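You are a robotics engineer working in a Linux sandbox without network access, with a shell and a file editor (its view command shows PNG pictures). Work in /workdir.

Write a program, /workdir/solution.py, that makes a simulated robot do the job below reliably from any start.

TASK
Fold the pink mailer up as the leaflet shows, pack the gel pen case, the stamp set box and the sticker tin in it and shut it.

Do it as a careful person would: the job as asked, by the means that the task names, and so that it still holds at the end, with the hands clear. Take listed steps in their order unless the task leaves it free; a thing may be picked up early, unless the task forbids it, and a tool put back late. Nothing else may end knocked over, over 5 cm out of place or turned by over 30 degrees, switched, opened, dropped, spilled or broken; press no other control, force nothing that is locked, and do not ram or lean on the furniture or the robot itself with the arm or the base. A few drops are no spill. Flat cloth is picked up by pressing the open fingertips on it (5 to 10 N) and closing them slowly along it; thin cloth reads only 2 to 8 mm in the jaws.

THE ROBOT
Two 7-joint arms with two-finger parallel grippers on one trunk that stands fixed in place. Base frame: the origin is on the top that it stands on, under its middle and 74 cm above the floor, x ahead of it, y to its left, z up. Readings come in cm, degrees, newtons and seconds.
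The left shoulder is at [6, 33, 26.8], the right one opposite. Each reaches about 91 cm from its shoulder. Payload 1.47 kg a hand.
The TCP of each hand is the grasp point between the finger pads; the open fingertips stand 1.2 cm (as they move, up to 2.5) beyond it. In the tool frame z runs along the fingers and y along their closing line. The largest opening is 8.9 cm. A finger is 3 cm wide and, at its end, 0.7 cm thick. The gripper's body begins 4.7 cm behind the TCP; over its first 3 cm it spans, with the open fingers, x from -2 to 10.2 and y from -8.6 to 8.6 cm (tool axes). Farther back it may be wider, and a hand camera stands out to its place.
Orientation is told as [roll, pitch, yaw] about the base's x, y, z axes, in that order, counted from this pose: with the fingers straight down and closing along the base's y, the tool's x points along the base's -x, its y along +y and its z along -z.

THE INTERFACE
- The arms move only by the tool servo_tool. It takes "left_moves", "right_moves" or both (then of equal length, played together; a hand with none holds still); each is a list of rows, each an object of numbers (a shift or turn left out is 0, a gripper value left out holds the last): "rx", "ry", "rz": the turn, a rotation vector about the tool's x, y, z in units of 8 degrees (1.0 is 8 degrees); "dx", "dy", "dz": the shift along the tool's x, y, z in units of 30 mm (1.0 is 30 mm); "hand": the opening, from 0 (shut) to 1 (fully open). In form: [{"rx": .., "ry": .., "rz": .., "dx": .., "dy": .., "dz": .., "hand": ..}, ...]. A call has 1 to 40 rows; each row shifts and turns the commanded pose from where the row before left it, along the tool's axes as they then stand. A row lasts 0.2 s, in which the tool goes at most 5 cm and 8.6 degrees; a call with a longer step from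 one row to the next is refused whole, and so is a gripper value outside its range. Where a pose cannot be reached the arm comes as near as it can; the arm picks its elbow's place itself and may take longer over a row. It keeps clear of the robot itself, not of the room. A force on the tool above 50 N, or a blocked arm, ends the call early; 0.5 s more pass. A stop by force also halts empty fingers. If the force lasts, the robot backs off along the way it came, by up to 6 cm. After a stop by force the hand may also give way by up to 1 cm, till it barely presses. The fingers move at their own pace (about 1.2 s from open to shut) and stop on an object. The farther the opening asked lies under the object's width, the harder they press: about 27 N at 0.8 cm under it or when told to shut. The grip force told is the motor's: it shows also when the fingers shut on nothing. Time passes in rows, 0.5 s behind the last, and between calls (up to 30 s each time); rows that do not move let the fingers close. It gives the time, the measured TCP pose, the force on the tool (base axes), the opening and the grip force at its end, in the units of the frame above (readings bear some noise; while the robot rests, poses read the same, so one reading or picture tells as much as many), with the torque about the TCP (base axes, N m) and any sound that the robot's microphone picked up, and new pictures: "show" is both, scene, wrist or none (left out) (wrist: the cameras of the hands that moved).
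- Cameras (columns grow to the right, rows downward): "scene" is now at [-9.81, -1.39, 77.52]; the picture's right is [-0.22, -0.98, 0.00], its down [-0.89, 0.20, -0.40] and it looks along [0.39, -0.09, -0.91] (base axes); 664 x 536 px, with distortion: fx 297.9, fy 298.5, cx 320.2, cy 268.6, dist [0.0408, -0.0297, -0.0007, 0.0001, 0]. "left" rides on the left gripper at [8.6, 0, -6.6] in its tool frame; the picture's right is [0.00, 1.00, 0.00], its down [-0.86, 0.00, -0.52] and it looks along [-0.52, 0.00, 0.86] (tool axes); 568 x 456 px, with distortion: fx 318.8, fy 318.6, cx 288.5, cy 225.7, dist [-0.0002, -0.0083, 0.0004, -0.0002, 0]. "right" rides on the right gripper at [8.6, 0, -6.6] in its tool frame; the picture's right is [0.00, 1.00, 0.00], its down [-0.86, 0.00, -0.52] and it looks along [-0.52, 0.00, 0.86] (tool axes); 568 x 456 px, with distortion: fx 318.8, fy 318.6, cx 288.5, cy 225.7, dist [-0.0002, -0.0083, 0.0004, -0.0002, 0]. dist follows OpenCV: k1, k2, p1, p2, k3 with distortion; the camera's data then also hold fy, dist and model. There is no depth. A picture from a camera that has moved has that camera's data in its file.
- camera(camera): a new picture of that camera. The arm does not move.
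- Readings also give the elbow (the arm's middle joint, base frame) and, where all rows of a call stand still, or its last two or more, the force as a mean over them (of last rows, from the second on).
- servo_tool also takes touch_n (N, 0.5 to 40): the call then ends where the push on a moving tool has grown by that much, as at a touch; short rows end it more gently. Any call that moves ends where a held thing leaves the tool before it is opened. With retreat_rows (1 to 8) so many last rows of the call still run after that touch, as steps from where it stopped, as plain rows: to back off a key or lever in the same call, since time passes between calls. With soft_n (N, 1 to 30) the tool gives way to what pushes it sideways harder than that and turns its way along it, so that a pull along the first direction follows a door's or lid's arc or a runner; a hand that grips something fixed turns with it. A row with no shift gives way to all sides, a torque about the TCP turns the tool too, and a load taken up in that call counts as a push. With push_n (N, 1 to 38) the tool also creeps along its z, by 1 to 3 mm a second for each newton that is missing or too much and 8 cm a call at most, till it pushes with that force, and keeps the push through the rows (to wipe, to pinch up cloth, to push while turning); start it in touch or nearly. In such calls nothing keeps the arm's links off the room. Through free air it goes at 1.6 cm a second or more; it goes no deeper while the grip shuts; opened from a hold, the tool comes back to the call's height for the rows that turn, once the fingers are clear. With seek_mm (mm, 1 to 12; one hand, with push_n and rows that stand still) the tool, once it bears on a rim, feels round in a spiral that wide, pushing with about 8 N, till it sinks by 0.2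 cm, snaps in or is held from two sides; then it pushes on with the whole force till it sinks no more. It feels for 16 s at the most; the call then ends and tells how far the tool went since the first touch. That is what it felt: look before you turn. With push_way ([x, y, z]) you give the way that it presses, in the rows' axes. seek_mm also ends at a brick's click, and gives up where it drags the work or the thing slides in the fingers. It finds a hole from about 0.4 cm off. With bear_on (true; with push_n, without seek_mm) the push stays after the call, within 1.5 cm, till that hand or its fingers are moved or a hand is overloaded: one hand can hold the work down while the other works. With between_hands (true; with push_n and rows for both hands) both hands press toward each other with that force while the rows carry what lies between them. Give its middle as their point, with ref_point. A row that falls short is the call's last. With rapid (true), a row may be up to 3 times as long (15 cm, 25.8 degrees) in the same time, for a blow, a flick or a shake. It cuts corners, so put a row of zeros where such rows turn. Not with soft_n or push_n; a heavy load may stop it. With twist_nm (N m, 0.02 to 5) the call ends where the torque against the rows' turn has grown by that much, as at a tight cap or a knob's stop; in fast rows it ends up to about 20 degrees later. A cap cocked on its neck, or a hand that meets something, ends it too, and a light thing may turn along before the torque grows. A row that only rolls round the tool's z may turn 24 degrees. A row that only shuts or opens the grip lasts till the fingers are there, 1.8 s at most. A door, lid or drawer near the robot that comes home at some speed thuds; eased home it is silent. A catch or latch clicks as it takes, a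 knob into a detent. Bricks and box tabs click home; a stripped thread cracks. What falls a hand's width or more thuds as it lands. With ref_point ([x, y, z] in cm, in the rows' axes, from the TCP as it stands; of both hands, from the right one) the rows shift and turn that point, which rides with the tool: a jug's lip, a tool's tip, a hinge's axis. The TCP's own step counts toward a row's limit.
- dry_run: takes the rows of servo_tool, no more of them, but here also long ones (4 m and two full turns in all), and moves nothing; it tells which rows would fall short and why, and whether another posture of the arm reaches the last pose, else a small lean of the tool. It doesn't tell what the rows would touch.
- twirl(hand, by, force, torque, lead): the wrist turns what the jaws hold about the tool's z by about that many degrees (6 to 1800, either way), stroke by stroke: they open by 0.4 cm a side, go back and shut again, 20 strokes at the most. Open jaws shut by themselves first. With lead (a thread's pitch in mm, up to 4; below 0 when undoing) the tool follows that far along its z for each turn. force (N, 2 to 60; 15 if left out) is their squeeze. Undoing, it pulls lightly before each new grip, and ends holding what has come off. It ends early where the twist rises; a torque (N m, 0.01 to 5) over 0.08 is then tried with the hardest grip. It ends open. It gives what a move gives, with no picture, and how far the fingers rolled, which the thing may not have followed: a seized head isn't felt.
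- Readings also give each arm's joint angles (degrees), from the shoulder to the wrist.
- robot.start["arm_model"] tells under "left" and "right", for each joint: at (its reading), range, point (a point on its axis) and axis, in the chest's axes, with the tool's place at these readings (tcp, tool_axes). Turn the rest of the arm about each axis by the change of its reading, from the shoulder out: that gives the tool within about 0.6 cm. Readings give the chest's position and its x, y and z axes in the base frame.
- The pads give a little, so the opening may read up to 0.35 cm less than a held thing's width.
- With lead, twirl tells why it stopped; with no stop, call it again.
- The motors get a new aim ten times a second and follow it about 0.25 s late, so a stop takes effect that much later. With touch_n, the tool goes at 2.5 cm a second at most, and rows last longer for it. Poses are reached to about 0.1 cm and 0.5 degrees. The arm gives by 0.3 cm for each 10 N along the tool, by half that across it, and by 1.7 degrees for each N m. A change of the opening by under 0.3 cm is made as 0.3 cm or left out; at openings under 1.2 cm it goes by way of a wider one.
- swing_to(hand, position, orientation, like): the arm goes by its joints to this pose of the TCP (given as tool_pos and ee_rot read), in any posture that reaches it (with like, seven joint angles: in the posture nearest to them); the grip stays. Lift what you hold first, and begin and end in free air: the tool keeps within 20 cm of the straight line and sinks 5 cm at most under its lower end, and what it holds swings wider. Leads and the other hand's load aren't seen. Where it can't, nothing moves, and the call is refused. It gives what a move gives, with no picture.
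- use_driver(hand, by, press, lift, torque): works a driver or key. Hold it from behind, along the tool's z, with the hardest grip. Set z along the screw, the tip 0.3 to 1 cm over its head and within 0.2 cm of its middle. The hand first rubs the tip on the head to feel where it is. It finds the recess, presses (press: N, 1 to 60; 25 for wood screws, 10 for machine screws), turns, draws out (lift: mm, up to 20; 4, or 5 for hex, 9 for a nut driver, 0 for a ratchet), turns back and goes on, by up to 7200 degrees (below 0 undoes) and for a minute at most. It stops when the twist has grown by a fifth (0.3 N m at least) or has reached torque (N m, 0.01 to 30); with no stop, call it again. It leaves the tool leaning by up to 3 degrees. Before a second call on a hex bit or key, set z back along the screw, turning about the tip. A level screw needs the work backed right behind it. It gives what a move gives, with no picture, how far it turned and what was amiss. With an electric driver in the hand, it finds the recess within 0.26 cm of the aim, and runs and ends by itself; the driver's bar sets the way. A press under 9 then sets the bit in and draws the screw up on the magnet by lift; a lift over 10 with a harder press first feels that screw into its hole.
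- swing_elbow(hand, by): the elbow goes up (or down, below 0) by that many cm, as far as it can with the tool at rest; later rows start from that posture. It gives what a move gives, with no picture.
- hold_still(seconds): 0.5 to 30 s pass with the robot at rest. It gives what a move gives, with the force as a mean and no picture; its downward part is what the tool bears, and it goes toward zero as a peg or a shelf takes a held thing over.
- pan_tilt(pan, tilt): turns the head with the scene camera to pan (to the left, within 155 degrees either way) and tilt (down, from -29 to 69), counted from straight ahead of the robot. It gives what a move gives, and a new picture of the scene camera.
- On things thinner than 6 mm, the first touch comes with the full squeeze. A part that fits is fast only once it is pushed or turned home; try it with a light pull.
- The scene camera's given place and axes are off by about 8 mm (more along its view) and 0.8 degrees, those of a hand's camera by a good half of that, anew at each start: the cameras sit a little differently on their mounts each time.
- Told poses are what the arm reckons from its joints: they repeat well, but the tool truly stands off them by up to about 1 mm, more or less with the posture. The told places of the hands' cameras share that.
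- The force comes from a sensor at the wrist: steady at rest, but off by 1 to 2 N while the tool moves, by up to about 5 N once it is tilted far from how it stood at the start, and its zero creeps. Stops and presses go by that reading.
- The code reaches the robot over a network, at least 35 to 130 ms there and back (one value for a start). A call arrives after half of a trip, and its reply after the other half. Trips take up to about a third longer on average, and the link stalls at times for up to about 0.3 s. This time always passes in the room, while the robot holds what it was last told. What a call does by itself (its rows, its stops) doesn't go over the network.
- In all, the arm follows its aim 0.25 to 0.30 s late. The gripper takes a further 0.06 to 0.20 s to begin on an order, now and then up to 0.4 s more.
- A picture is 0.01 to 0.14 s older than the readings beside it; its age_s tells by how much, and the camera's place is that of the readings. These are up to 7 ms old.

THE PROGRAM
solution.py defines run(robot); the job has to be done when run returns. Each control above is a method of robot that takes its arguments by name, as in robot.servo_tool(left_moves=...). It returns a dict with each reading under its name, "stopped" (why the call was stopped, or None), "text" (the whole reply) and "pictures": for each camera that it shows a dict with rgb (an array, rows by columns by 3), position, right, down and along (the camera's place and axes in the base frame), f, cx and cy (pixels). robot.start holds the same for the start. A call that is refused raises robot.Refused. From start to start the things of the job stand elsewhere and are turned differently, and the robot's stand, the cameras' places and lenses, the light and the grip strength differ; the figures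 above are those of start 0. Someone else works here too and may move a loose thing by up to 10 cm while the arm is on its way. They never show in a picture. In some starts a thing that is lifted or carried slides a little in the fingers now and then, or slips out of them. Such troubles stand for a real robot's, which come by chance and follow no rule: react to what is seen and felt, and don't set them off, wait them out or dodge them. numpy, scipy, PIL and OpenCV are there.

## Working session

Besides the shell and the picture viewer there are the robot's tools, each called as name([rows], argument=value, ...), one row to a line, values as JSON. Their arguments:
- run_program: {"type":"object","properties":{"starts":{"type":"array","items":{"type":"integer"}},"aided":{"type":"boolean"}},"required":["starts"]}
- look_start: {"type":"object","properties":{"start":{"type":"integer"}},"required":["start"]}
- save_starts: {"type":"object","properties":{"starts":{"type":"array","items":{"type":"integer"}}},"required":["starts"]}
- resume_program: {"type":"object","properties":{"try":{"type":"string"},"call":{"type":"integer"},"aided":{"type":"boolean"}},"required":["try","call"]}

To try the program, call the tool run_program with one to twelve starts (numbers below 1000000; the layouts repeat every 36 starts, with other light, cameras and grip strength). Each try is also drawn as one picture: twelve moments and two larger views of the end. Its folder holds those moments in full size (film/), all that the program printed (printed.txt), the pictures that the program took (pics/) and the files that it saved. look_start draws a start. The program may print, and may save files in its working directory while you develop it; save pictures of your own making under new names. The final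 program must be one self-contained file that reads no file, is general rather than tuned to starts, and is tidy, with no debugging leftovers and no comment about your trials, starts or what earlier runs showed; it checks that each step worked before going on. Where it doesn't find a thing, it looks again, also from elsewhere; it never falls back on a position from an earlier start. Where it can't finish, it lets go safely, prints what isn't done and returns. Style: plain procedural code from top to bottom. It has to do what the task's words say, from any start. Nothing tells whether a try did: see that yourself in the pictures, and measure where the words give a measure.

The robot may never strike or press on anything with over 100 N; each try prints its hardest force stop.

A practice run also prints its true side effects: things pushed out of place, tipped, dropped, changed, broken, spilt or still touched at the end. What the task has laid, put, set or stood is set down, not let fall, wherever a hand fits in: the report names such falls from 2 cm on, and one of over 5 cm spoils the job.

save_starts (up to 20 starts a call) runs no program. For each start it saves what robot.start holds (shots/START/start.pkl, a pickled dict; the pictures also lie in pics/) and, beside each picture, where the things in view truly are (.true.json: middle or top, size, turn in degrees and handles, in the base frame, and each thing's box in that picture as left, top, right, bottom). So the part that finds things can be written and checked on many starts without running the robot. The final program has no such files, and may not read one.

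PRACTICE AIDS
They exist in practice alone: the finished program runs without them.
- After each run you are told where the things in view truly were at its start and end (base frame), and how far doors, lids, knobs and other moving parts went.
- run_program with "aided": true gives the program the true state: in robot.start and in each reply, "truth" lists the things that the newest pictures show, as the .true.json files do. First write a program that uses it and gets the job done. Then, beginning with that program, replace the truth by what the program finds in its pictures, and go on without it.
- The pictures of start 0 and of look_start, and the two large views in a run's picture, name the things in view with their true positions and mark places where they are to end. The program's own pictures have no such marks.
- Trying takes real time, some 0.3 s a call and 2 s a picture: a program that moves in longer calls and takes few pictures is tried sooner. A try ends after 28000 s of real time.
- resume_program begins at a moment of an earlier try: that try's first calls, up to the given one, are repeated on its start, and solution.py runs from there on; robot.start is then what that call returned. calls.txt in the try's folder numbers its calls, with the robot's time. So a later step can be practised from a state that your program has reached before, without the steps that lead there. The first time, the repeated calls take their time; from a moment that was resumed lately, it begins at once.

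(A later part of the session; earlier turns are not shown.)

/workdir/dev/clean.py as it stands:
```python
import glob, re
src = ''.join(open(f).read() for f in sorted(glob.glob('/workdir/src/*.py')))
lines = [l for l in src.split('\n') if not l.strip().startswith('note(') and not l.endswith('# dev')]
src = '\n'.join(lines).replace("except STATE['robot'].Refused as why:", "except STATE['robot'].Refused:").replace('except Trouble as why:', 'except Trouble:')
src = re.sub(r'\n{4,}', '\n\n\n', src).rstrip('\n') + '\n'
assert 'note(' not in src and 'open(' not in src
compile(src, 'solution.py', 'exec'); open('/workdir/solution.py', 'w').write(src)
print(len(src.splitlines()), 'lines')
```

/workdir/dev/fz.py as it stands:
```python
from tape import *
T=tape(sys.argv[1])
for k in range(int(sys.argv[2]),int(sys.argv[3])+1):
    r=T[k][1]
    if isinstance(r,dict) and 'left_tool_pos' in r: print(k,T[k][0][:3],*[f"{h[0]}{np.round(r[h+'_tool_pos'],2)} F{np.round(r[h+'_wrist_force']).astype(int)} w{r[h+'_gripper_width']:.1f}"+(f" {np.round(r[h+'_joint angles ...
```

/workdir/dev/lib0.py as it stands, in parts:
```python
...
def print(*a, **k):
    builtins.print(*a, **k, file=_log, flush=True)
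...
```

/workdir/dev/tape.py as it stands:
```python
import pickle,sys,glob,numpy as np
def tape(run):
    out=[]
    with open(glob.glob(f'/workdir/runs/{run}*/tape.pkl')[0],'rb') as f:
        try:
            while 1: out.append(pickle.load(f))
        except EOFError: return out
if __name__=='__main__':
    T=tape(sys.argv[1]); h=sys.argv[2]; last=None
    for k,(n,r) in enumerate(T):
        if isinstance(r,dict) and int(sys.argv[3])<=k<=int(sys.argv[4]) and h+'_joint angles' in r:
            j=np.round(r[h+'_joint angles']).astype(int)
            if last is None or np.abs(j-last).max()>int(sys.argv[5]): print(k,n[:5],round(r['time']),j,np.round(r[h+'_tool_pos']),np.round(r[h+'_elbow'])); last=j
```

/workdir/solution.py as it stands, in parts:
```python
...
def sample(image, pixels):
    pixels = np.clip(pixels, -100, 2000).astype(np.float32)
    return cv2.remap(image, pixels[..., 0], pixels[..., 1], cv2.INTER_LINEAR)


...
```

```bash
cd /workdir; python3 - <<'EOF'
import glob,re
rows=[]
for f in sorted(glob.glob('runs/11[0-9]_start*/log.txt')+glob.glob('runs/12[14]_start*/log.txt')):
    L=open(f).read().split('\n')
    for i,l in enumerate(L):
        if 'edge force' in l and 'edge force' not in L[i+1]:
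            F=float(l.split('edge force')[1].split()[0]); nxt=L[i+1:i+4]
            off=any('on table' in x for x in L[max(i-2,0):i])
            res='STOP' if 'force on the tool' in nxt[0] else 'ok' if ('plan' in nxt[0] or '== raise_back' in nxt[0] or 'plan' in nxt[1]) else 'fail'
            rows.append((F,res,off,f.split('/')[1]))
import collections
for lo,hi in ((-9,4),(4,7),(7,9),(9,11),(11,13),(13,15),(15,18),(18,99)):
    r=[x for x in rows if lo<=x[0]<hi]; print(lo,hi,collections.Counter((x[1],x[2]) for x in r),[x[3][:4]+x[3][9:] for x in r if x[1]!='ok'])
EOF
cd dev; python3 fz.py 124_start570612 44 53;  python3 fz.py 124_start570612 130 139; python3 fz.py 124_start947620 35 44; grep -n "edge force" ../runs/124_start570612/log.txt
```

```text
-9 4 Counter({('fail', False): 2, ('fail', True): 2}) ['121_283331', '121_283331', '121_283331', '121_283331']
4 7 Counter({('ok', False): 8, ('fail', True): 1}) ['121_283331']
7 9 Counter({('ok', False): 11, ('fail', False): 1, ('STOP', False): 1}) ['121_551', '124_947620']
9 11 Counter({('ok', False): 17, ('ok', True): 2, ('fail', True): 1}) ['118_551']
11 13 Counter({('ok', False): 10, ('ok', True): 1, ('STOP', False): 1, ('STOP', True): 1}) ['118_568', '121_283331']
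13 15 Counter({('ok', False): 2, ('STOP', True): 1}) ['113_529']
15 18 Counter({('STOP', False): 3, ('ok', True): 2, ('ok', False): 1}) ['118_565', '124_570612', '124_570612']
18 99 Counter({('ok', True): 1}) []
45 ser l[ 25.89 -16.97   2.39] F[-1  2 32] w0.0 r[ 33.4  -27.11   1.74] F[0 0 0] w8.9
46 ser l[ 25.89 -16.97   2.39] F[-1  2 32] w0.0 r[ 33.39 -27.13   1.63] F[0 0 0] w8.9
47 ser l[ 25.89 -16.97   2.39] F[-1  2 32] w0.0 r[ 33.39 -27.13   1.54] F[0 0 0] w8.9
48 ser l[ 25.89 -16.97   2.39] F[-1  2 32] w0.0 r[ 33.44 -27.15   1.47] F[ 0 -1  2] w8.9
49 ser l[ 25.89 -16.97   2.39] F[-1  2 32] w0.0 r[ 33.48 -27.14   1.43] F[ 0 -3  4] w8.9
50 ser l[ 25.89 -16.97   2.39] F[-1  2 32] w0.0 r[ 33.14 -26.75   1.41] F[ 8 -8  4] w8.9
51 ser l[ 25.88 -16.97   2.39] F[-1  2 32] w0.0 r[ 33.13 -26.73   1.4 ] F[ 12 -12   5] w8.9
52 ser l[ 25.8  -16.85   2.5 ] F[-1  1  4] w0.0 r[ 32.82 -26.66   1.42] F[ 0 -1  0] w8.9
53 ser l[ 25.7  -16.82  13.37] F[0 0 0] w0.0 r[ 32.91 -26.69   1.41] F[0 0 1] w8.9
130 ser l[ 25.98 -17.12   2.36] F[-2  3 29] w0.1 r[ 32.91 -27.51   1.77] F[0 0 1] w8.8
131 ser l[ 25.98 -17.12   2.36] F[-2  3 28] w0.1 r[ 32.88 -27.54   1.63] F[0 0 1] w8.8
132 ser l[ 25.98 -17.12   2.36] F[-2  3 29] w0.1 r[ 32.92 -27.56   1.5 ] F[0 0 1] w8.8
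133 ser l[ 25.98 -17.12   2.36] F[-2  3 28] w0.1 r[ 32.93 -27.56   1.46] F[0 0 3] w8.9
134 ser l[ 25.98 -17.12   2.36] F[-2  3 28] w0.1 r[ 33.01 -27.59   1.42] F[ 0 -1  5] w8.9
135 ser l[ 25.98 -17.12   2.36] F[-2  3 28] w0.1 r[ 32.58 -27.14   1.38] F[ 5 -6  8] w8.9
136 ser l[ 25.98 -17.12   2.36] F[-2  3 28] w0.1 r[ 32.58 -27.12   1.38] F[ 10 -12   8] w8.9
137 ser l[ 25.9  -17.06   2.36] F[-3  5 29] w0.1 r[ 30.97 -26.03   5.78] F[  9 -11   8] w8.9
138 ser l[ 25.9  -17.06   2.36] F[-3  5 30] w0.1 r[ 25.32 -28.66   5.47] F[ 3 -2  2] w8.9
139 ser l[ 25.9  -17.07   2.36] F[-3  5 29] w0.1 r[ 28.43 -31.26   5.21] F[-1  2  3] w0.3
36 ser l[ 32.88 -36.79   2.36] F[ 0  0 28] w0.0 r[ 44.76 -33.45   1.69] F[0 0 0] w8.9
37 ser l[ 32.88 -36.79   2.36] F[ 0  1 28] w0.0 r[ 44.76 -33.43   1.62] F[0 0 0] w8.9
38 ser l[ 32.88 -36.79   2.36] F[ 0  0 28] w0.0 r[ 44.79 -33.44   1.5 ] F[0 0 1] w8.9
39 ser l[ 32.88 -36.79   2.36] F[ 0  0 28] w0.0 r[ 44.8  -33.44   1.49] F[0 0 2] w8.9
40 ser l[ 32.88 -36.79   2.36] F[ 0  1 28] w0.0 r[ 44.86 -33.41   1.44] F[0 0 3] w8.9
41 ser l[ 32.88 -36.79   2.36] F[ 0  0 28] w0.0 r[ 44.38 -33.84   1.4 ] F[3 3 7] w8.9
42 ser l[ 32.88 -36.79   2.36] F[ 0  0 28] w0.0 r[ 44.29 -33.94   1.4 ] F[6 5 5] w8.9
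43 ser l[ 32.72 -36.74   2.52] F[-1  0  2] w0.0 r[ 44.2  -34.03   1.46] F[0 0 0] w8.9
44 ser l[ 32.91 -36.82  13.38] F[-1  0  0] w0.0 r[ 44.23 -34.02   1.47] F[0 0 0] w8.9
18:[96s c51]   edge force 15.0 1.4
35:[159s c94]   edge force 15.5 1.37
52:[221s c136]   edge force 14.1 1.38
```

```bash
cd /workdir/dev; python3 clean.py; cd ..; diff old/solution_123.py solution.py; python3 -m pyflakes solution.py 2>&1 | head; grep -n "note(\|# dev\|open(\|truth\|pickle" solution.py; grep -n "#" solution.py | grep -v "# -----" | cut -c1-190; cp solution.py old/solution_125.py; cp -r src src_bak_1650; python3 -c "
import random
s=random.SystemRandom().sample(range(1000,1000000),12); print(s,[x%36 for x in s])"
```

```text
1994 lines
1495,1496c1495,1496
< def roll_side(hand):
<     """Raises a side wall, rolls it over the ears and presses its tabs into the floor, while the other hand holds the far side."""
---
> def raise_side(hand):
>     """Stands a flat side wall up, if a look shows that the other hand still holds the mailer well."""
1508,1509c1508,1520
<     clicks = STATE['clicks']
<     for push, way in ((24, SIDE_OVER), (36, SIDE_AGAIN), (36, SIDE_AGAIN)):
---
> 
> 
> def roll_side(hand):
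>     """Rolls a side wall over the ears and presses its tabs into the floor, while the other hand holds the far side.
>     Until they click home, the wall springs back to stand half rolled."""
>     other, clicks, rolls = OTHER[hand], STATE['clicks'], [(36, SIDE_AGAIN)] * 3
>     if hand + ' top' in STATE['folds']:
>         go_to(hand, SIDE_AGAIN[:1])
>     else:
>         raise_side(hand)
>         rolls[0] = 24, SIDE_OVER
>     set_folds(**{hand + ' outer': 50, hand + ' top': 60, hand + ' inner': 35})
>     for push, way in rolls:
python3.13: No module named pyflakes
9:# Lengths are in cm, angles in degrees, forces in newtons. A pose is a 4 x 4 matrix.
180:            # A stop drops the aims of both hands. One for card that parts from the fingers does no harm.
440:# Its frame lies on the table under the middle of its floor: x to the front wall, y to the left.
720:# Their length, width and height, and their tint (red, blue) against the table.
754:# A way is a list of waypoints in the mailer's frame, for the left hand. The right hand takes its mirror image.
906:# For each stage: the panels that lie flat, and how far forward the floor needs the table under it.
1297:    # Where the front finger has come down beyond the table's edge, the rear one touches first.
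1298:    # The front one then goes in level with the table's top, and lower only if the wall hangs lower.
1384:    # Once the helper has gone, only the pressure on the floor keeps the back wall from sliding.
1399:    # The pressure may have pushed the wall deeper into the fingers, which leaves the floor's front edge in the air.
1447:        # The ears slide at about 11 N but stick at first; what the arm has given beyond that comes as a jump.
1459:    # On their way the fingertips lay the floor flat, should it have tilted in the other hand.
1535:        # Ears that ride high keep the wall's top from closing; the other hand presses its side down too.
1768:        # In the tray, the hand gets all the way down past the walls only as it closes.
[236989, 970410, 228828, 39840, 418357, 86437, 196953, 352637, 773183, 90995, 334598, 267786] [1, 30, 12, 24, 1, 1, 33, 17, 11, 23, 14, 18]
```

```bash
cd /workdir; cmp solution.py old/solution_125.py && echo same; wc -l solution.py
```

```text
same
1994 solution.py
```

run_program(starts=[236989,970410,228828,39840,418357,86437,196953,352637,773183,90995,334598,267786])

```text
start 236989: the program ran to its end; ended at 546 s after 296 calls; force stops 0; side effects: none; picture: runs/125_start236989/film.png
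truly, at the start (base frame, cm): pink mailer middle [34.3, -18.9, 0.2], turned 84.0 degrees; gel pen case middle [21.3, 22.8, 1.4], turned 74.0 degrees; pink mailer inside top [33.9, -18.9, 0.3], turned 84.0 degrees; stamp set box middle [29.5, 20.4, 1.5], turned 74.0 degrees; sticker tin middle [37.6, 18.1, 1.4], turned 74.0 degrees; pink mailer front wall middle [43.3, -19.9, 0.2], turned to 0.0 degrees (shut 90.0, open 0.0); order board middle [29.5, 20.4, 0.3], turned 74.0 degrees; pink mailer left front ear middle [41.9, -31.6, 0.2], turned to -0.0 degrees (shut 90.0, open 0.0); pink mailer right front ear middle [44.5, -8.2, 0.2], turned to -0.0 degrees (shut 90.0, open 0.0); pink mailer left outer wall middle [32.8, -31.8, 0.2], turned to -0.0 degrees (shut 90.0, open 0.0); pink mailer right outer wall middle [35.8, -6.0, 0.2], turned to -0.0 degrees (shut 90.0, open 0.0); pink mailer back wall middle [25.2, -17.9, 0.2], turned to -0.0 degrees (shut 90.0, open 0.0); pink mailer right inner wall middle [36.6, 1.2, 0.2], turned to 0.0 degrees (shut 90.0, open 0.0); pink mailer left wall top middle [32.4, -35.4, 0.2], turned to 0.0 degrees (shut 90.0, open 0.0); pink mailer right wall top middle [36.2, -2.4, 0.2], turned to 0.0 degrees (shut 90.0, open 0.0); pink mailer left back ear middle [24.1, -29.6, 0.2], turned to 0.0 degrees (shut 90.0, open 0.0)
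truly, at the end (base frame, cm): pink mailer middle [42.8, -19.6, 0.2], turned 89.0 degrees; stamp set box middle [43.6, -20.0, 2.8], turned 89.0 degrees; sticker tin middle [42.8, -19.4, 4.4], turned 89.0 degrees; pink mailer right wall top middle [42.9, -10.3, 6.9], turned to 86.8 degrees (shut 90.0, open 0.0); pink mailer right lid wing middle [42.6, -11.3, 4.3], turned to 95.0 degrees (shut 90.0, open 0.0); pink mailer lid middle [42.5, -19.6, 6.8], turned to 91.1 degrees (shut 90.0, open 0.0); pink mailer right inner wall middle [42.9, -10.7, 3.6], turned to 92.6 degrees (shut 90.0, open 0.0); pink mailer right outer wall middle [42.9, -10.0, 3.5], turned to 89.6 degrees (shut 90.0, open 0.0); pink mailer left wall top middle [42.7, -28.8, 6.9], turned to 87.2 degrees (shut 90.0, open 0.0); pink mailer tuck flap middle [48.2, -19.6, 3.7], turned to 88.4 degrees (shut 90.0, open 0.0); pink mailer front wall middle [48.5, -19.6, 3.5], turned to 90.2 degrees (shut 90.0, open 0.0); pink mailer back wall middle [37.0, -19.5, 3.5], turned to 89.5 degrees (shut 90.0, open 0.0); pink mailer left outer wall middle [42.7, -29.2, 3.5], turned to 89.6 degrees (shut 90.0, open 0.0); pink mailer left lid wing middle [42.4, -27.6, 4.3], turned to 98.4 degrees (shut 90.0, open 0.0); pink mailer left inner wall middle [42.7, -28.5, 3.6], turned to 92.2 degrees (shut 90.0, open 0.0); pink mailer left back ear middle [39.4, -28.8, 3.4], turned to 89.5 degrees (shut 90.0, open 0.0)
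truly, parts that move: pink mailer front wall turns from 90 (shut) to 0 (open) degrees: 0 at the start, -43.3 to 91.1 on the way, 90.2 at the end; pink mailer left front ear turns from 90 (shut) to 0 (open) degrees: -0 at the start, -0 to 165.5 on the way, 89.5 at the end; pink mailer right front ear turns from 90 (shut) to 0 (open) degrees: -0 at the start, -0 to 163.3 on the way, 89.5 at the end; pink mailer left outer wall turns from 90 (shut) to 0 (open) degrees: -0 at the start, -1.9 to 90.2 on the way, 89.6 at the end; pink mailer right outer wall turns from 90 (shut) to 0 (open) degrees: -0 at the start, -0.6 to 90.4 on the way, 89.6 at the end; pink mailer back wall turns from 90 (shut) to 0 (open) degrees: -0 at the start, -0 to 137.1 on the way, 89.5 at the end; pink mailer right inner wall turns from 90 (shut) to 0 (open) degrees: 0 at the start, 0 to 109.3 on the way, 92.6 at the end; pink mailer left wall top turns from 90 (shut) to 0 (open) degrees: 0 at the start, 0 to 89.6 on the way, 87.2 at the end
Done: the mailer is folded, packed and shut.

start 970410: the program ran to its end; ended at 655 s after 351 calls; force stops 0; side effects: none; picture: runs/125_start970410/film.png
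truly, at the start (base frame, cm): pink mailer middle [35.4, -51.0, 0.2], turned 59.0 degrees; gel pen case middle [18.0, -21.5, 1.4], turned -175.0 degrees; pink mailer inside top [35.1, -50.8, 0.3], turned 59.0 degrees; stamp set box middle [17.2, -13.0, 1.5], turned -175.0 degrees; sticker tin middle [16.5, -4.6, 1.4], turned -175.0 degrees; pink mailer front wall middle [43.2, -55.6, 0.2], turned to 0.0 degrees (shut 90.0, open 0.0); pink mailer right front ear middle [49.2, -45.4, 0.2], turned to -0.0 degrees (shut 90.0, open 0.0); pink mailer right outer wall middle [42.1, -39.8, 0.2], turned to -0.0 degrees (shut 90.0, open 0.0); pink mailer right wall top middle [43.9, -36.7, 0.2], turned to -0.0 degrees (shut 90.0, open 0.0); pink mailer back wall middle [27.6, -46.3, 0.2], turned to -0.0 degrees (shut 90.0, open 0.0); burnisher middle [41.5, 19.0, 1.2], turned 94.0 degrees; pink mailer right back ear middle [33.8, -36.2, 0.2], turned to 0.0 degrees (shut 90.0, open 0.0); pink mailer left front ear middle [37.1, -65.7, 0.2], turned to -0.0 degrees (shut 90.0, open 0.0); pink mailer right inner wall middle [45.8, -33.6, 0.2], turned to 0.0 degrees (shut 90.0, open 0.0); pink mailer left outer wall middle [28.8, -62.1, 0.2], turned to -0.0 degrees (shut 90.0, open 0.0); pink mailer left wall top middle [26.9, -65.2, 0.2], turned to 0.0 degrees (shut 90.0, open 0.0)
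truly, at the end (base frame, cm): pink mailer middle [41.6, -40.2, 0.2], turned 96.0 degrees; gel pen case middle [43.0, -40.0, 1.1], turned -83.0 degrees; stamp set box middle [42.4, -40.2, 2.8], turned -84.0 degrees; sticker tin middle [42.1, -39.8, 4.4], turned 95.0 degrees; pink mailer right wall top middle [40.6, -30.9, 6.9], turned to 86.2 degrees (shut 90.0, open 0.0); pink mailer right lid wing middle [40.5, -32.0, 4.3], turned to 95.3 degrees (shut 90.0, open 0.0); pink mailer right inner wall middle [40.6, -31.3, 3.6], turned to 93.2 degrees (shut 90.0, open 0.0); pink mailer right outer wall middle [40.6, -30.6, 3.5], turned to 89.6 degrees (shut 90.0, open 0.0); pink mailer lid middle [41.4, -40.2, 6.8], turned to 91.4 degrees (shut 90.0, open 0.0); pink mailer tuck flap middle [46.9, -39.6, 3.6], turned to 88.1 degrees (shut 90.0, open 0.0); pink mailer back wall middle [35.8, -40.8, 3.5], turned to 89.6 degrees (shut 90.0, open 0.0); pink mailer front wall middle [47.3, -39.6, 3.5], turned to 90.3 degrees (shut 90.0, open 0.0); pink mailer left wall top middle [42.6, -49.4, 6.9], turned to 82.7 degrees (shut 90.0, open 0.0); pink mailer left outer wall middle [42.6, -49.7, 3.5], turned to 89.6 degrees (shut 90.0, open 0.0); pink mailer left lid wing middle [42.2, -48.2, 4.3], turned to 99.9 degrees (shut 90.0, open 0.0); pink mailer left inner wall middle [42.5, -49.0, 3.6], turned to 96.6 degrees (shut 90.0, open 0.0)
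truly, parts that move: pink mailer front wall turns from 90 (shut) to 0 (open) degrees: 0 at the start, -43.3 to 91.1 on the way, 90.3 at the end; pink mailer right front ear turns from 90 (shut) to 0 (open) degrees: -0 at the start, -0.1 to 165.8 on the way, 89.5 at the end; pink mailer right outer wall turns from 90 (shut) to 0 (open) degrees: -0 at the start, -24 to 90.5 on the way, 89.6 at the end; pink mailer right wall top turns from 90 (shut) to 0 (open) degrees: -0 at the start, -0 to 87.9 on the way, 86.2 at the end; pink mailer back wall turns from 90 (shut) to 0 (open) degrees: -0 at the start, -0 to 137.2 on the way, 89.6 at the end; pink mailer right back ear turns from 90 (shut) to 0 (open) degrees: 0 at the start, 0 to 159.3 on the way, 89.5 at the end; pink mailer left front ear turns from 90 (shut) to 0 (open) degrees: -0 at the start, -0 to 166.4 on the way, 89.5 at the end; pink mailer right inner wall turns from 90 (shut) to 0 (open) degrees: 0 at the start, 0 to 104.3 on the way, 93.2 at the end
Done: the mailer is folded, packed and shut.

start 228828: the program ran to its end; ended at 566 s after 300 calls; force stops 0; side effects: none; picture: runs/125_start228828/film.png
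truly, at the start (base frame, cm): pink mailer middle [25.8, -23.4, 0.2], turned 56.0 degrees; gel pen case middle [28.9, 13.4, 1.4], turned -175.0 degrees; pink mailer inside top [25.4, -23.2, 0.3], turned 56.0 degrees; stamp set box middle [28.1, 21.8, 1.5], turned -175.0 degrees; sticker tin middle [27.3, 30.3, 1.4], turned -175.0 degrees; pink mailer right front ear middle [39.8, -18.5, 0.2], turned to -0.0 degrees (shut 90.0, open 0.0); order board middle [28.1, 21.8, 0.3], turned -175.0 degrees; pink mailer front wall middle [33.3, -28.4, 0.2], turned to 0.0 degrees (shut 90.0, open 0.0); pink mailer right outer wall middle [32.9, -12.6, 0.2], turned to -0.0 degrees (shut 90.0, open 0.0); pink mailer right wall top middle [35.0, -9.5, 0.2], turned to 0.0 degrees (shut 90.0, open 0.0); pink mailer right inner wall middle [37.0, -6.5, 0.2], turned to 0.0 degrees (shut 90.0, open 0.0); pink mailer right back ear middle [24.8, -8.6, 0.2], turned to 0.0 degrees (shut 90.0, open 0.0); pink mailer left front ear middle [26.7, -38.2, 0.2], turned to -0.0 degrees (shut 90.0, open 0.0); pink mailer back wall middle [18.2, -18.3, 0.2], turned to -0.0 degrees (shut 90.0, open 0.0); pink mailer left outer wall middle [18.6, -34.2, 0.2], turned to -0.0 degrees (shut 90.0, open 0.0); pink mailer left wall top middle [16.6, -37.2, 0.2], turned to 0.0 degrees (shut 90.0, open 0.0)
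truly, at the end (base frame, cm): pink mailer middle [39.3, -21.1, 0.2], turned 90.0 degrees; gel pen case middle [40.6, -21.4, 1.1], turned -90.0 degrees; pink mailer inside top [38.9, -21.1, 0.3], turned 90.0 degrees; stamp set box middle [39.8, -21.3, 2.8], turned -90.0 degrees; sticker tin middle [39.2, -21.4, 4.4], turned -90.0 degrees; pink mailer right wall top middle [39.2, -11.8, 6.9], turned to 88.0 degrees (shut 90.0, open 0.0); pink mailer right lid wing middle [39.0, -12.9, 4.3], turned to 94.1 degrees (shut 90.0, open 0.0); pink mailer right outer wall middle [39.2, -11.5, 3.5], turned to 89.6 degrees (shut 90.0, open 0.0); pink mailer right inner wall middle [39.2, -12.2, 3.6], turned to 91.3 degrees (shut 90.0, open 0.0); pink mailer lid middle [39.1, -21.1, 6.8], turned to 91.4 degrees (shut 90.0, open 0.0); pink mailer tuck flap middle [44.7, -21.1, 3.7], turned to 88.2 degrees (shut 90.0, open 0.0); pink mailer front wall middle [45.0, -21.1, 3.5], turned to 90.3 degrees (shut 90.0, open 0.0); pink mailer left wall top middle [39.3, -30.4, 6.9], turned to 86.8 degrees (shut 90.0, open 0.0); pink mailer back wall middle [33.5, -21.2, 3.5], turned to 89.5 degrees (shut 90.0, open 0.0); pink mailer left outer wall middle [39.3, -30.7, 3.5], turned to 89.6 degrees (shut 90.0, open 0.0); pink mailer left lid wing middle [39.1, -29.2, 4.3], turned to 98.1 degrees (shut 90.0, open 0.0)
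truly, parts that move: pink mailer right front ear turns from 90 (shut) to 0 (open) degrees: -0 at the start, -0 to 166.3 on the way, 89.5 at the end; pink mailer front wall turns from 90 (shut) to 0 (open) degrees: 0 at the start, -43.3 to 90.9 on the way, 90.3 at the end; pink mailer right outer wall turns from 90 (shut) to 0 (open) degrees: -0 at the start, -0.7 to 90.4 on the way, 89.6 at the end; pink mailer right wall top turns from 90 (shut) to 0 (open) degrees: 0 at the start, 0 to 90.1 on the way, 88 at the end; pink mailer right inner wall turns from 90 (shut) to 0 (open) degrees: 0 at the start, 0 to 107.9 on the way, 91.3 at the end; pink mailer right back ear turns from 90 (shut) to 0 (open) degrees: 0 at the start, 0 to 158 on the way, 89.5 at the end; pink mailer left front ear turns from 90 (shut) to 0 (open) degrees: -0 at the start, -0 to 165.4 on the way, 89.5 at the end; pink mailer back wall turns from 90 (shut) to 0 (open) degrees: -0 at the start, -0 to 137.2 on the way, 89.5 at the end
Done: the mailer is folded, packed and shut.

start 39840: the program ran to its end; ended at 557 s after 294 calls; force stops 0; side effects: none; picture: runs/125_start39840/film.png
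truly, at the start (base frame, cm): pink mailer middle [28.1, -29.4, 0.2], turned 121.0 degrees; gel pen case middle [37.7, 8.0, 1.4], turned -112.0 degrees; pink mailer inside top [27.8, -29.6, 0.3], turned 121.0 degrees; stamp set box middle [29.8, 11.1, 1.5], turned -112.0 degrees; sticker tin middle [21.9, 14.3, 1.4], turned -112.0 degrees; pink mailer left front ear middle [41.9, -34.8, 0.2], turned to -0.0 degrees (shut 90.0, open 0.0); pink mailer left wall top middle [36.8, -43.6, 0.2], turned to 0.0 degrees (shut 90.0, open 0.0); pink mailer left outer wall middle [34.9, -40.4, 0.2], turned to -0.0 degrees (shut 90.0, open 0.0); pink mailer left inner wall middle [38.7, -46.7, 0.2], turned to 0.0 degrees (shut 90.0, open 0.0); pink mailer front wall middle [35.9, -24.6, 0.2], turned to 0.0 degrees (shut 90.0, open 0.0); pink mailer back wall middle [20.3, -34.1, 0.2], turned to -0.0 degrees (shut 90.0, open 0.0); pink mailer right front ear middle [29.6, -14.6, 0.2], turned to -0.0 degrees (shut 90.0, open 0.0); order board middle [29.8, 11.1, 0.3], turned -112.0 degrees; pink mailer right outer wall middle [21.4, -18.3, 0.2], turned to -0.0 degrees (shut 90.0, open 0.0); pink mailer lid middle [12.7, -38.8, 0.2], turned to -0.0 degrees (shut 90.0, open 0.0); pink mailer right back ear middle [14.3, -24.0, 0.2], turned to 0.0 degrees (shut 90.0, open 0.0)
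truly, at the end (base frame, cm): pink mailer middle [43.7, -29.9, 0.2], turned 95.0 degrees; gel pen case middle [44.8, -30.0, 1.1], turned -85.0 degrees; stamp set box middle [44.2, -29.7, 2.8], turned -86.0 degrees; sticker tin middle [43.6, -29.8, 4.4], turned -86.0 degrees; pink mailer right wall top middle [42.9, -20.6, 6.9], turned to 87.7 degrees (shut 90.0, open 0.0); pink mailer right lid wing middle [42.7, -21.7, 4.3], turned to 95.9 degrees (shut 90.0, open 0.0); pink mailer lid middle [43.5, -29.9, 6.8], turned to 91.4 degrees (shut 90.0, open 0.0); pink mailer right inner wall middle [42.9, -21.0, 3.6], turned to 91.7 degrees (shut 90.0, open 0.0); pink mailer right outer wall middle [42.8, -20.3, 3.5], turned to 89.6 degrees (shut 90.0, open 0.0); pink mailer left wall top middle [44.5, -39.1, 6.9], turned to 87.4 degrees (shut 90.0, open 0.0); pink mailer tuck flap middle [49.0, -29.4, 3.7], turned to 88.2 degrees (shut 90.0, open 0.0); pink mailer back wall middle [37.9, -30.4, 3.5], turned to 89.5 degrees (shut 90.0, open 0.0); pink mailer front wall middle [49.4, -29.4, 3.5], turned to 90.4 degrees (shut 90.0, open 0.0); pink mailer left outer wall middle [44.5, -39.4, 3.5], turned to 89.6 degrees (shut 90.0, open 0.0); pink mailer left lid wing middle [44.1, -37.9, 4.3], turned to 98.8 degrees (shut 90.0, open 0.0); pink mailer left inner wall middle [44.4, -38.7, 3.6], turned to 91.9 degrees (shut 90.0, open 0.0)
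truly, parts that move: pink mailer left front ear turns from 90 (shut) to 0 (open) degrees: -0 at the start, -0 to 165.4 on the way, 89.5 at the end; pink mailer left wall top turns from 90 (shut) to 0 (open) degrees: 0 at the start, 0 to 88.1 on the way, 87.4 at the end; pink mailer left outer wall turns from 90 (shut) to 0 (open) degrees: -0 at the start, -1.7 to 89.9 on the way, 89.6 at the end; pink mailer left inner wall turns from 90 (shut) to 0 (open) degrees: 0 at the start, 0 to 102.5 on the way, 91.9 at the end; pink mailer front wall turns from 90 (shut) to 0 (open) degrees: 0 at the start, -44.3 to 91.1 on the way, 90.4 at the end; pink mailer back wall turns from 90 (shut) to 0 (open) degrees: -0 at the start, -0 to 137.5 on the way, 89.5 at the end; pink mailer right front ear turns from 90 (shut) to 0 (open) degrees: -0 at the start, -0 to 165.3 on the way, 89.5 at the end; pink mailer right outer wall turns from 90 (shut) to 0 (open) degrees: -0 at the start, -1.7 to 90.4 on the way, 89.6 at the end
Done: the mailer is folded, packed and shut.

start 418357: the program ran to its end; ended at 552 s after 302 calls; force stops 0; side effects: none; picture: runs/125_start418357/film.png
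truly, at the start (base frame, cm): pink mailer middle [34.3, -18.9, 0.2], turned 84.0 degrees; gel pen case middle [21.3, 22.8, 1.4], turned 74.0 degrees; pink mailer inside top [33.9, -18.9, 0.3], turned 84.0 degrees; stamp set box middle [29.5, 20.4, 1.5], turned 74.0 degrees; sticker tin middle [37.6, 18.1, 1.4], turned 74.0 degrees; pink mailer front wall middle [43.3, -19.9, 0.2], turned to 0.0 degrees (shut 90.0, open 0.0); pink mailer left front ear middle [41.9, -31.6, 0.2], turned to -0.0 degrees (shut 90.0, open 0.0); pink mailer right front ear middle [44.5, -8.2, 0.2], turned to -0.0 degrees (shut 90.0, open 0.0); pink mailer left outer wall middle [32.8, -31.8, 0.2], turned to -0.0 degrees (shut 90.0, open 0.0); pink mailer right outer wall middle [35.8, -6.0, 0.2], turned to -0.0 degrees (shut 90.0, open 0.0); pink mailer back wall middle [25.2, -17.9, 0.2], turned to -0.0 degrees (shut 90.0, open 0.0); pink mailer left wall top middle [32.4, -35.4, 0.2], turned to 0.0 degrees (shut 90.0, open 0.0); order board middle [29.5, 20.4, 0.3], turned 74.0 degrees; pink mailer left back ear middle [24.1, -29.6, 0.2], turned to 0.0 degrees (shut 90.0, open 0.0); pink mailer right wall top middle [36.2, -2.4, 0.2], turned to 0.0 degrees (shut 90.0, open 0.0); pink mailer left inner wall middle [32.0, -39.0, 0.2], turned to 0.0 degrees (shut 90.0, open 0.0)
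truly, at the end (base frame, cm): pink mailer middle [42.0, -19.3, 0.2], turned 88.0 degrees; pink mailer inside top [41.6, -19.3, 0.3], turned 88.0 degrees; stamp set box middle [43.0, -19.7, 2.8], turned 88.0 degrees; sticker tin middle [42.0, -19.3, 4.4], turned 88.0 degrees; pink mailer right wall top middle [42.3, -10.0, 6.9], turned to 84.0 degrees (shut 90.0, open 0.0); pink mailer right lid wing middle [42.0, -11.1, 4.3], turned to 95.2 degrees (shut 90.0, open 0.0); pink mailer right inner wall middle [42.3, -10.4, 3.6], turned to 95.4 degrees (shut 90.0, open 0.0); pink mailer right outer wall middle [42.3, -9.7, 3.5], turned to 89.6 degrees (shut 90.0, open 0.0); pink mailer lid middle [41.8, -19.3, 6.8], turned to 91.4 degrees (shut 90.0, open 0.0); pink mailer tuck flap middle [47.4, -19.5, 3.7], turned to 88.2 degrees (shut 90.0, open 0.0); pink mailer back wall middle [36.2, -19.1, 3.5], turned to 89.5 degrees (shut 90.0, open 0.0); pink mailer front wall middle [47.7, -19.5, 3.5], turned to 90.4 degrees (shut 90.0, open 0.0); pink mailer left wall top middle [41.7, -28.6, 6.9], turned to 86.2 degrees (shut 90.0, open 0.0); pink mailer left outer wall middle [41.7, -28.9, 3.5], turned to 89.6 degrees (shut 90.0, open 0.0); pink mailer left lid wing middle [41.5, -27.4, 4.3], turned to 97.8 degrees (shut 90.0, open 0.0); pink mailer left inner wall middle [41.8, -28.2, 3.6], turned to 93.2 degrees (shut 90.0, open 0.0)
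truly, parts that move: pink mailer front wall turns from 90 (shut) to 0 (open) degrees: 0 at the start, -42.2 to 91 on the way, 90.4 at the end; pink mailer left front ear turns from 90 (shut) to 0 (open) degrees: -0 at the start, -0 to 164.7 on the way, 89.5 at the end; pink mailer right front ear turns from 90 (shut) to 0 (open) degrees: -0 at the start, -0 to 162.8 on the way, 89.5 at the end; pink mailer left outer wall turns from 90 (shut) to 0 (open) degrees: -0 at the start, -1.7 to 90.1 on the way, 89.6 at the end; pink mailer right outer wall turns from 90 (shut) to 0 (open) degrees: -0 at the start, -0.8 to 90.4 on the way, 89.6 at the end; pink mailer back wall turns from 90 (shut) to 0 (open) degrees: -0 at the start, -0 to 136.9 on the way, 89.5 at the end; pink mailer left wall top turns from 90 (shut) to 0 (open) degrees: 0 at the start, -0.1 to 88.3 on the way, 86.2 at the end; pink mailer left back ear turns from 90 (shut) to 0 (open) degrees: 0 at the start, -0.3 to 156.9 on the way, 89.5 at the end
Done: the mailer is folded, packed and shut.

start 86437: the program ran to its end; ended at 577 s after 307 calls; force stops 0; side effects: none; picture: runs/125_start86437/film.png
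truly, at the start (base frame, cm): pink mailer middle [34.3, -18.9, 0.2], turned 84.0 degrees; gel pen case middle [21.3, 22.8, 1.4], turned 74.0 degrees; pink mailer inside top [33.9, -18.9, 0.3], turned 84.0 degrees; stamp set box middle [29.5, 20.4, 1.5], turned 74.0 degrees; sticker tin middle [37.6, 18.1, 1.4], turned 74.0 degrees; pink mailer front wall middle [43.3, -19.9, 0.2], turned to 0.0 degrees (shut 90.0, open 0.0); pink mailer right front ear middle [44.5, -8.2, 0.2], turned to -0.0 degrees (shut 90.0, open 0.0); order board middle [29.5, 20.4, 0.3], turned 74.0 degrees; pink mailer right outer wall middle [35.8, -6.0, 0.2], turned to -0.0 degrees (shut 90.0, open 0.0); pink mailer right inner wall middle [36.6, 1.2, 0.2], turned to 0.0 degrees (shut 90.0, open 0.0); pink mailer right wall top middle [36.2, -2.4, 0.2], turned to 0.0 degrees (shut 90.0, open 0.0); pink mailer left front ear middle [41.9, -31.6, 0.2], turned to -0.0 degrees (shut 90.0, open 0.0); pink mailer back wall middle [25.2, -17.9, 0.2], turned to -0.0 degrees (shut 90.0, open 0.0); pink mailer right back ear middle [26.7, -6.2, 0.2], turned to 0.0 degrees (shut 90.0, open 0.0); pink mailer left outer wall middle [32.8, -31.8, 0.2], turned to -0.0 degrees (shut 90.0, open 0.0); pink mailer left wall top middle [32.4, -35.4, 0.2], turned to 0.0 degrees (shut 90.0, open 0.0)
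truly, at the end (base frame, cm): pink mailer middle [43.6, -19.7, 0.2], turned 91.0 degrees; pink mailer inside top [43.2, -19.7, 0.3], turned 91.0 degrees; stamp set box middle [44.3, -19.5, 2.8], turned -89.0 degrees; sticker tin middle [43.8, -19.8, 4.4], turned 91.0 degrees; pink mailer right wall top middle [43.4, -10.4, 6.9], turned to 86.9 degrees (shut 90.0, open 0.0); pink mailer right lid wing middle [43.2, -11.4, 4.3], turned to 94.6 degrees (shut 90.0, open 0.0); pink mailer right inner wall middle [43.4, -10.8, 3.6], turned to 92.5 degrees (shut 90.0, open 0.0); pink mailer right outer wall middle [43.4, -10.1, 3.5], turned to 89.6 degrees (shut 90.0, open 0.0); pink mailer lid middle [43.4, -19.7, 6.8], turned to 91.3 degrees (shut 90.0, open 0.0); pink mailer tuck flap middle [49.0, -19.6, 3.7], turned to 88.3 degrees (shut 90.0, open 0.0); pink mailer left wall top middle [43.8, -29.0, 6.9], turned to 86.4 degrees (shut 90.0, open 0.0); pink mailer back wall middle [37.8, -19.8, 3.5], turned to 89.4 degrees (shut 90.0, open 0.0); pink mailer front wall middle [49.3, -19.6, 3.5], turned to 90.3 degrees (shut 90.0, open 0.0); pink mailer left outer wall middle [43.8, -29.3, 3.5], turned to 89.6 degrees (shut 90.0, open 0.0); pink mailer left lid wing middle [43.5, -27.8, 4.3], turned to 98.4 degrees (shut 90.0, open 0.0); pink mailer left inner wall middle [43.8, -28.6, 3.6], turned to 93.0 degrees (shut 90.0, open 0.0)
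truly, parts that move: pink mailer front wall turns from 90 (shut) to 0 (open) degrees: 0 at the start, -43.2 to 91.1 on the way, 90.3 at the end; pink mailer right front ear turns from 90 (shut) to 0 (open) degrees: -0 at the start, -0 to 165.1 on the way, 89.5 at the end; pink mailer right outer wall turns from 90 (shut) to 0 (open) degrees: -0 at the start, -0.5 to 90.4 on the way, 89.6 at the end; pink mailer right inner wall turns from 90 (shut) to 0 (open) degrees: 0 at the start, 0 to 107.9 on the way, 92.5 at the end; pink mailer right wall top turns from 90 (shut) to 0 (open) degrees: 0 at the start, 0 to 88.9 on the way, 86.9 at the end; pink mailer left front ear turns from 90 (shut) to 0 (open) degrees: -0 at the start, -0 to 165.9 on the way, 89.5 at the end; pink mailer back wall turns from 90 (shut) to 0 (open) degrees: -0 at the start, -0 to 137.2 on the way, 89.4 at the end; pink mailer right back ear turns from 90 (shut) to 0 (open) degrees: 0 at the start, 0 to 157 on the way, 89.5 at the end
Done: the mailer is folded, packed and shut.

start 196953: the program ran to its end; ended at 576 s after 312 calls; force stops 0; side effects: none; picture: runs/125_start196953/film.png
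truly, at the start (base frame, cm): pink mailer middle [25.3, -24.3, 0.2], turned 54.0 degrees; gel pen case middle [25.0, 10.6, 1.4], turned 163.0 degrees; pink mailer inside top [25.0, -24.0, 0.3], turned 54.0 degrees; stamp set box middle [27.6, 18.7, 1.5], turned 163.0 degrees; sticker tin middle [30.1, 26.8, 1.4], turned 163.0 degrees; pink mailer right front ear middle [39.5, -19.9, 0.2], turned to -0.0 degrees (shut 90.0, open 0.0); pink mailer front wall middle [32.7, -29.5, 0.2], turned to 0.0 degrees (shut 90.0, open 0.0); pink mailer right outer wall middle [32.8, -13.7, 0.2], turned to -0.0 degrees (shut 90.0, open 0.0); pink mailer right wall top middle [35.0, -10.7, 0.2], turned to 0.0 degrees (shut 90.0, open 0.0); order board middle [27.6, 18.7, 0.3], turned 163.0 degrees; pink mailer right inner wall middle [37.1, -7.8, 0.2], turned to 0.0 degrees (shut 90.0, open 0.0); pink mailer right back ear middle [24.9, -9.4, 0.2], turned to 0.0 degrees (shut 90.0, open 0.0); pink mailer left front ear middle [25.7, -39.1, 0.2], turned to -0.0 degrees (shut 90.0, open 0.0); pink mailer back wall middle [17.9, -19.0, 0.2], turned to -0.0 degrees (shut 90.0, open 0.0); pink mailer left outer wall middle [17.8, -34.8, 0.2], turned to -0.0 degrees (shut 90.0, open 0.0); pink mailer left wall top middle [15.6, -37.8, 0.2], turned to 0.0 degrees (shut 90.0, open 0.0)
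truly, at the end (base frame, cm): pink mailer middle [42.5, -23.2, 0.2], turned 89.0 degrees; gel pen case middle [43.6, -23.2, 1.1], turned 88.0 degrees; pink mailer inside top [42.1, -23.2, 0.3], turned 89.0 degrees; stamp set box middle [43.0, -23.2, 2.8], turned -91.0 degrees; sticker tin middle [42.5, -23.4, 4.4], turned -91.0 degrees; pink mailer right wall top middle [42.6, -13.9, 6.9], turned to 85.8 degrees (shut 90.0, open 0.0); pink mailer right lid wing middle [42.4, -14.9, 4.3], turned to 94.5 degrees (shut 90.0, open 0.0); pink mailer right inner wall middle [42.6, -14.3, 3.6], turned to 93.6 degrees (shut 90.0, open 0.0); pink mailer right outer wall middle [42.6, -13.6, 3.5], turned to 89.6 degrees (shut 90.0, open 0.0); pink mailer lid middle [42.3, -23.2, 6.8], turned to 91.3 degrees (shut 90.0, open 0.0); pink mailer tuck flap middle [47.9, -23.3, 3.7], turned to 88.2 degrees (shut 90.0, open 0.0); pink mailer back wall middle [36.7, -23.1, 3.5], turned to 89.4 degrees (shut 90.0, open 0.0); pink mailer front wall middle [48.2, -23.3, 3.5], turned to 90.5 degrees (shut 90.0, open 0.0); pink mailer left wall top middle [42.4, -32.5, 6.9], turned to 86.8 degrees (shut 90.0, open 0.0); pink mailer left outer wall middle [42.4, -32.8, 3.5], turned to 89.6 degrees (shut 90.0, open 0.0); pink mailer left lid wing middle [42.1, -31.3, 4.3], turned to 97.3 degrees (shut 90.0, open 0.0)
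truly, parts that move: pink mailer right front ear turns from 90 (shut) to 0 (open) degrees: -0 at the start, -0 to 164.4 on the way, 89.5 at the end; pink mailer front wall turns from 90 (shut) to 0 (open) degrees: 0 at the start, -43.6 to 91.1 on the way, 90.5 at the end; pink mailer right outer wall turns from 90 (shut) to 0 (open) degrees: -0 at the start, -0.6 to 90.4 on the way, 89.6 at the end; pink mailer right wall top turns from 90 (shut) to 0 (open) degrees: 0 at the start, 0 to 87.7 on the way, 85.8 at the end; pink mailer right inner wall turns from 90 (shut) to 0 (open) degrees: 0 at the start, 0 to 107.1 on the way, 93.6 at the end; pink mailer right back ear turns from 90 (shut) to 0 (open) degrees: 0 at the start, 0 to 158.8 on the way, 89.5 at the end; pink mailer left front ear turns from 90 (shut) to 0 (open) degrees: -0 at the start, -0 to 164.9 on the way, 89.5 at the end; pink mailer back wall turns from 90 (shut) to 0 (open) degrees: -0 at the start, -0 to 137.1 on the way, 89.4 at the end
Done: the mailer is folded, packed and shut.

start 352637: the program ran to its end; ended at 630 s after 349 calls; force stops 0; side effects: none; picture: runs/125_start352637/film.png
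truly, at the start (base frame, cm): pink mailer middle [33.8, -47.5, 0.2], turned 55.0 degrees; gel pen case middle [29.9, -7.3, 1.4], turned -154.0 degrees; pink mailer inside top [33.5, -47.3, 0.3], turned 55.0 degrees; stamp set box middle [26.3, 0.3, 1.5], turned -154.0 degrees; sticker tin middle [22.6, 8.0, 1.4], turned -154.0 degrees; pink mailer front wall middle [41.3, -52.7, 0.2], turned to 0.0 degrees (shut 90.0, open 0.0); pink mailer right front ear middle [47.9, -42.9, 0.2], turned to -0.0 degrees (shut 90.0, open 0.0); pink mailer left front ear middle [34.5, -62.3, 0.2], turned to -0.0 degrees (shut 90.0, open 0.0); pink mailer right outer wall middle [41.1, -36.8, 0.2], turned to -0.0 degrees (shut 90.0, open 0.0); pink mailer left outer wall middle [26.4, -58.2, 0.2], turned to -0.0 degrees (shut 90.0, open 0.0); pink mailer back wall middle [26.3, -42.3, 0.2], turned to -0.0 degrees (shut 90.0, open 0.0); pink mailer right wall top middle [43.2, -33.8, 0.2], turned to 0.0 degrees (shut 90.0, open 0.0); pink mailer left wall top middle [24.3, -61.2, 0.2], turned to 0.0 degrees (shut 90.0, open 0.0); pink mailer right back ear middle [33.1, -32.7, 0.2], turned to 0.0 degrees (shut 90.0, open 0.0); pink mailer right inner wall middle [45.3, -30.8, 0.2], turned to 0.0 degrees (shut 90.0, open 0.0); pink mailer left inner wall middle [22.3, -64.2, 0.2], turned to 0.0 degrees (shut 90.0, open 0.0)
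truly, at the end (base frame, cm): pink mailer middle [42.3, -31.8, 0.2], turned 84.0 degrees; pink mailer inside top [41.9, -31.8, 0.3], turned 84.0 degrees; stamp set box middle [43.0, -31.7, 2.8], turned -96.0 degrees; sticker tin middle [42.3, -31.9, 4.4], turned -97.0 degrees; pink mailer right wall top middle [43.3, -22.6, 6.9], turned to 83.6 degrees (shut 90.0, open 0.0); pink mailer right lid wing middle [42.9, -23.6, 4.3], turned to 95.6 degrees (shut 90.0, open 0.0); pink mailer right inner wall middle [43.2, -23.0, 3.6], turned to 95.8 degrees (shut 90.0, open 0.0); pink mailer right outer wall middle [43.3, -22.3, 3.5], turned to 89.6 degrees (shut 90.0, open 0.0); pink mailer lid middle [42.1, -31.8, 6.8], turned to 91.4 degrees (shut 90.0, open 0.0); pink mailer tuck flap middle [47.7, -32.4, 3.7], turned to 88.2 degrees (shut 90.0, open 0.0); pink mailer front wall middle [48.0, -32.4, 3.5], turned to 90.4 degrees (shut 90.0, open 0.0); pink mailer back wall middle [36.6, -31.2, 3.5], turned to 89.5 degrees (shut 90.0, open 0.0); pink mailer left wall top middle [41.3, -41.0, 6.9], turned to 87.2 degrees (shut 90.0, open 0.0); pink mailer left outer wall middle [41.3, -41.3, 3.5], turned to 89.6 degrees (shut 90.0, open 0.0); pink mailer left lid wing middle [41.2, -39.8, 4.3], turned to 98.0 degrees (shut 90.0, open 0.0); pink mailer left inner wall middle [41.4, -40.6, 3.6], turned to 92.1 degrees (shut 90.0, open 0.0)
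truly, parts that move: pink mailer front wall turns from 90 (shut) to 0 (open) degrees: 0 at the start, -42.2 to 91.1 on the way, 90.4 at the end; pink mailer right front ear turns from 90 (shut) to 0 (open) degrees: -0 at the start, -0 to 164.7 on the way, 89.5 at the end; pink mailer left front ear turns from 90 (shut) to 0 (open) degrees: -0 at the start, -0 to 163.4 on the way, 89.5 at the end; pink mailer right outer wall turns from 90 (shut) to 0 (open) degrees: -0 at the start, -1 to 90.4 on the way, 89.6 at the end; pink mailer left outer wall turns from 90 (shut) to 0 (open) degrees: -0 at the start, -2 to 90 on the way, 89.6 at the end; pink mailer back wall turns from 90 (shut) to 0 (open) degrees: -0 at the start, -0 to 137.2 on the way, 89.5 at the end; pink mailer right wall top turns from 90 (shut) to 0 (open) degrees: 0 at the start, -1.3 to 83.6 on the way, 83.6 at the end; pink mailer left wall top turns from 90 (shut) to 0 (open) degrees: 0 at the start, 0 to 88.4 on the way, 87.2 at the end
Done: the mailer is folded, packed and shut.

start 773183: the program ran to its end; ended at 305 s after 165 calls; force stops 0; side effects: pressed on wally- with the arm or base; picture: runs/125_start773183/film.png
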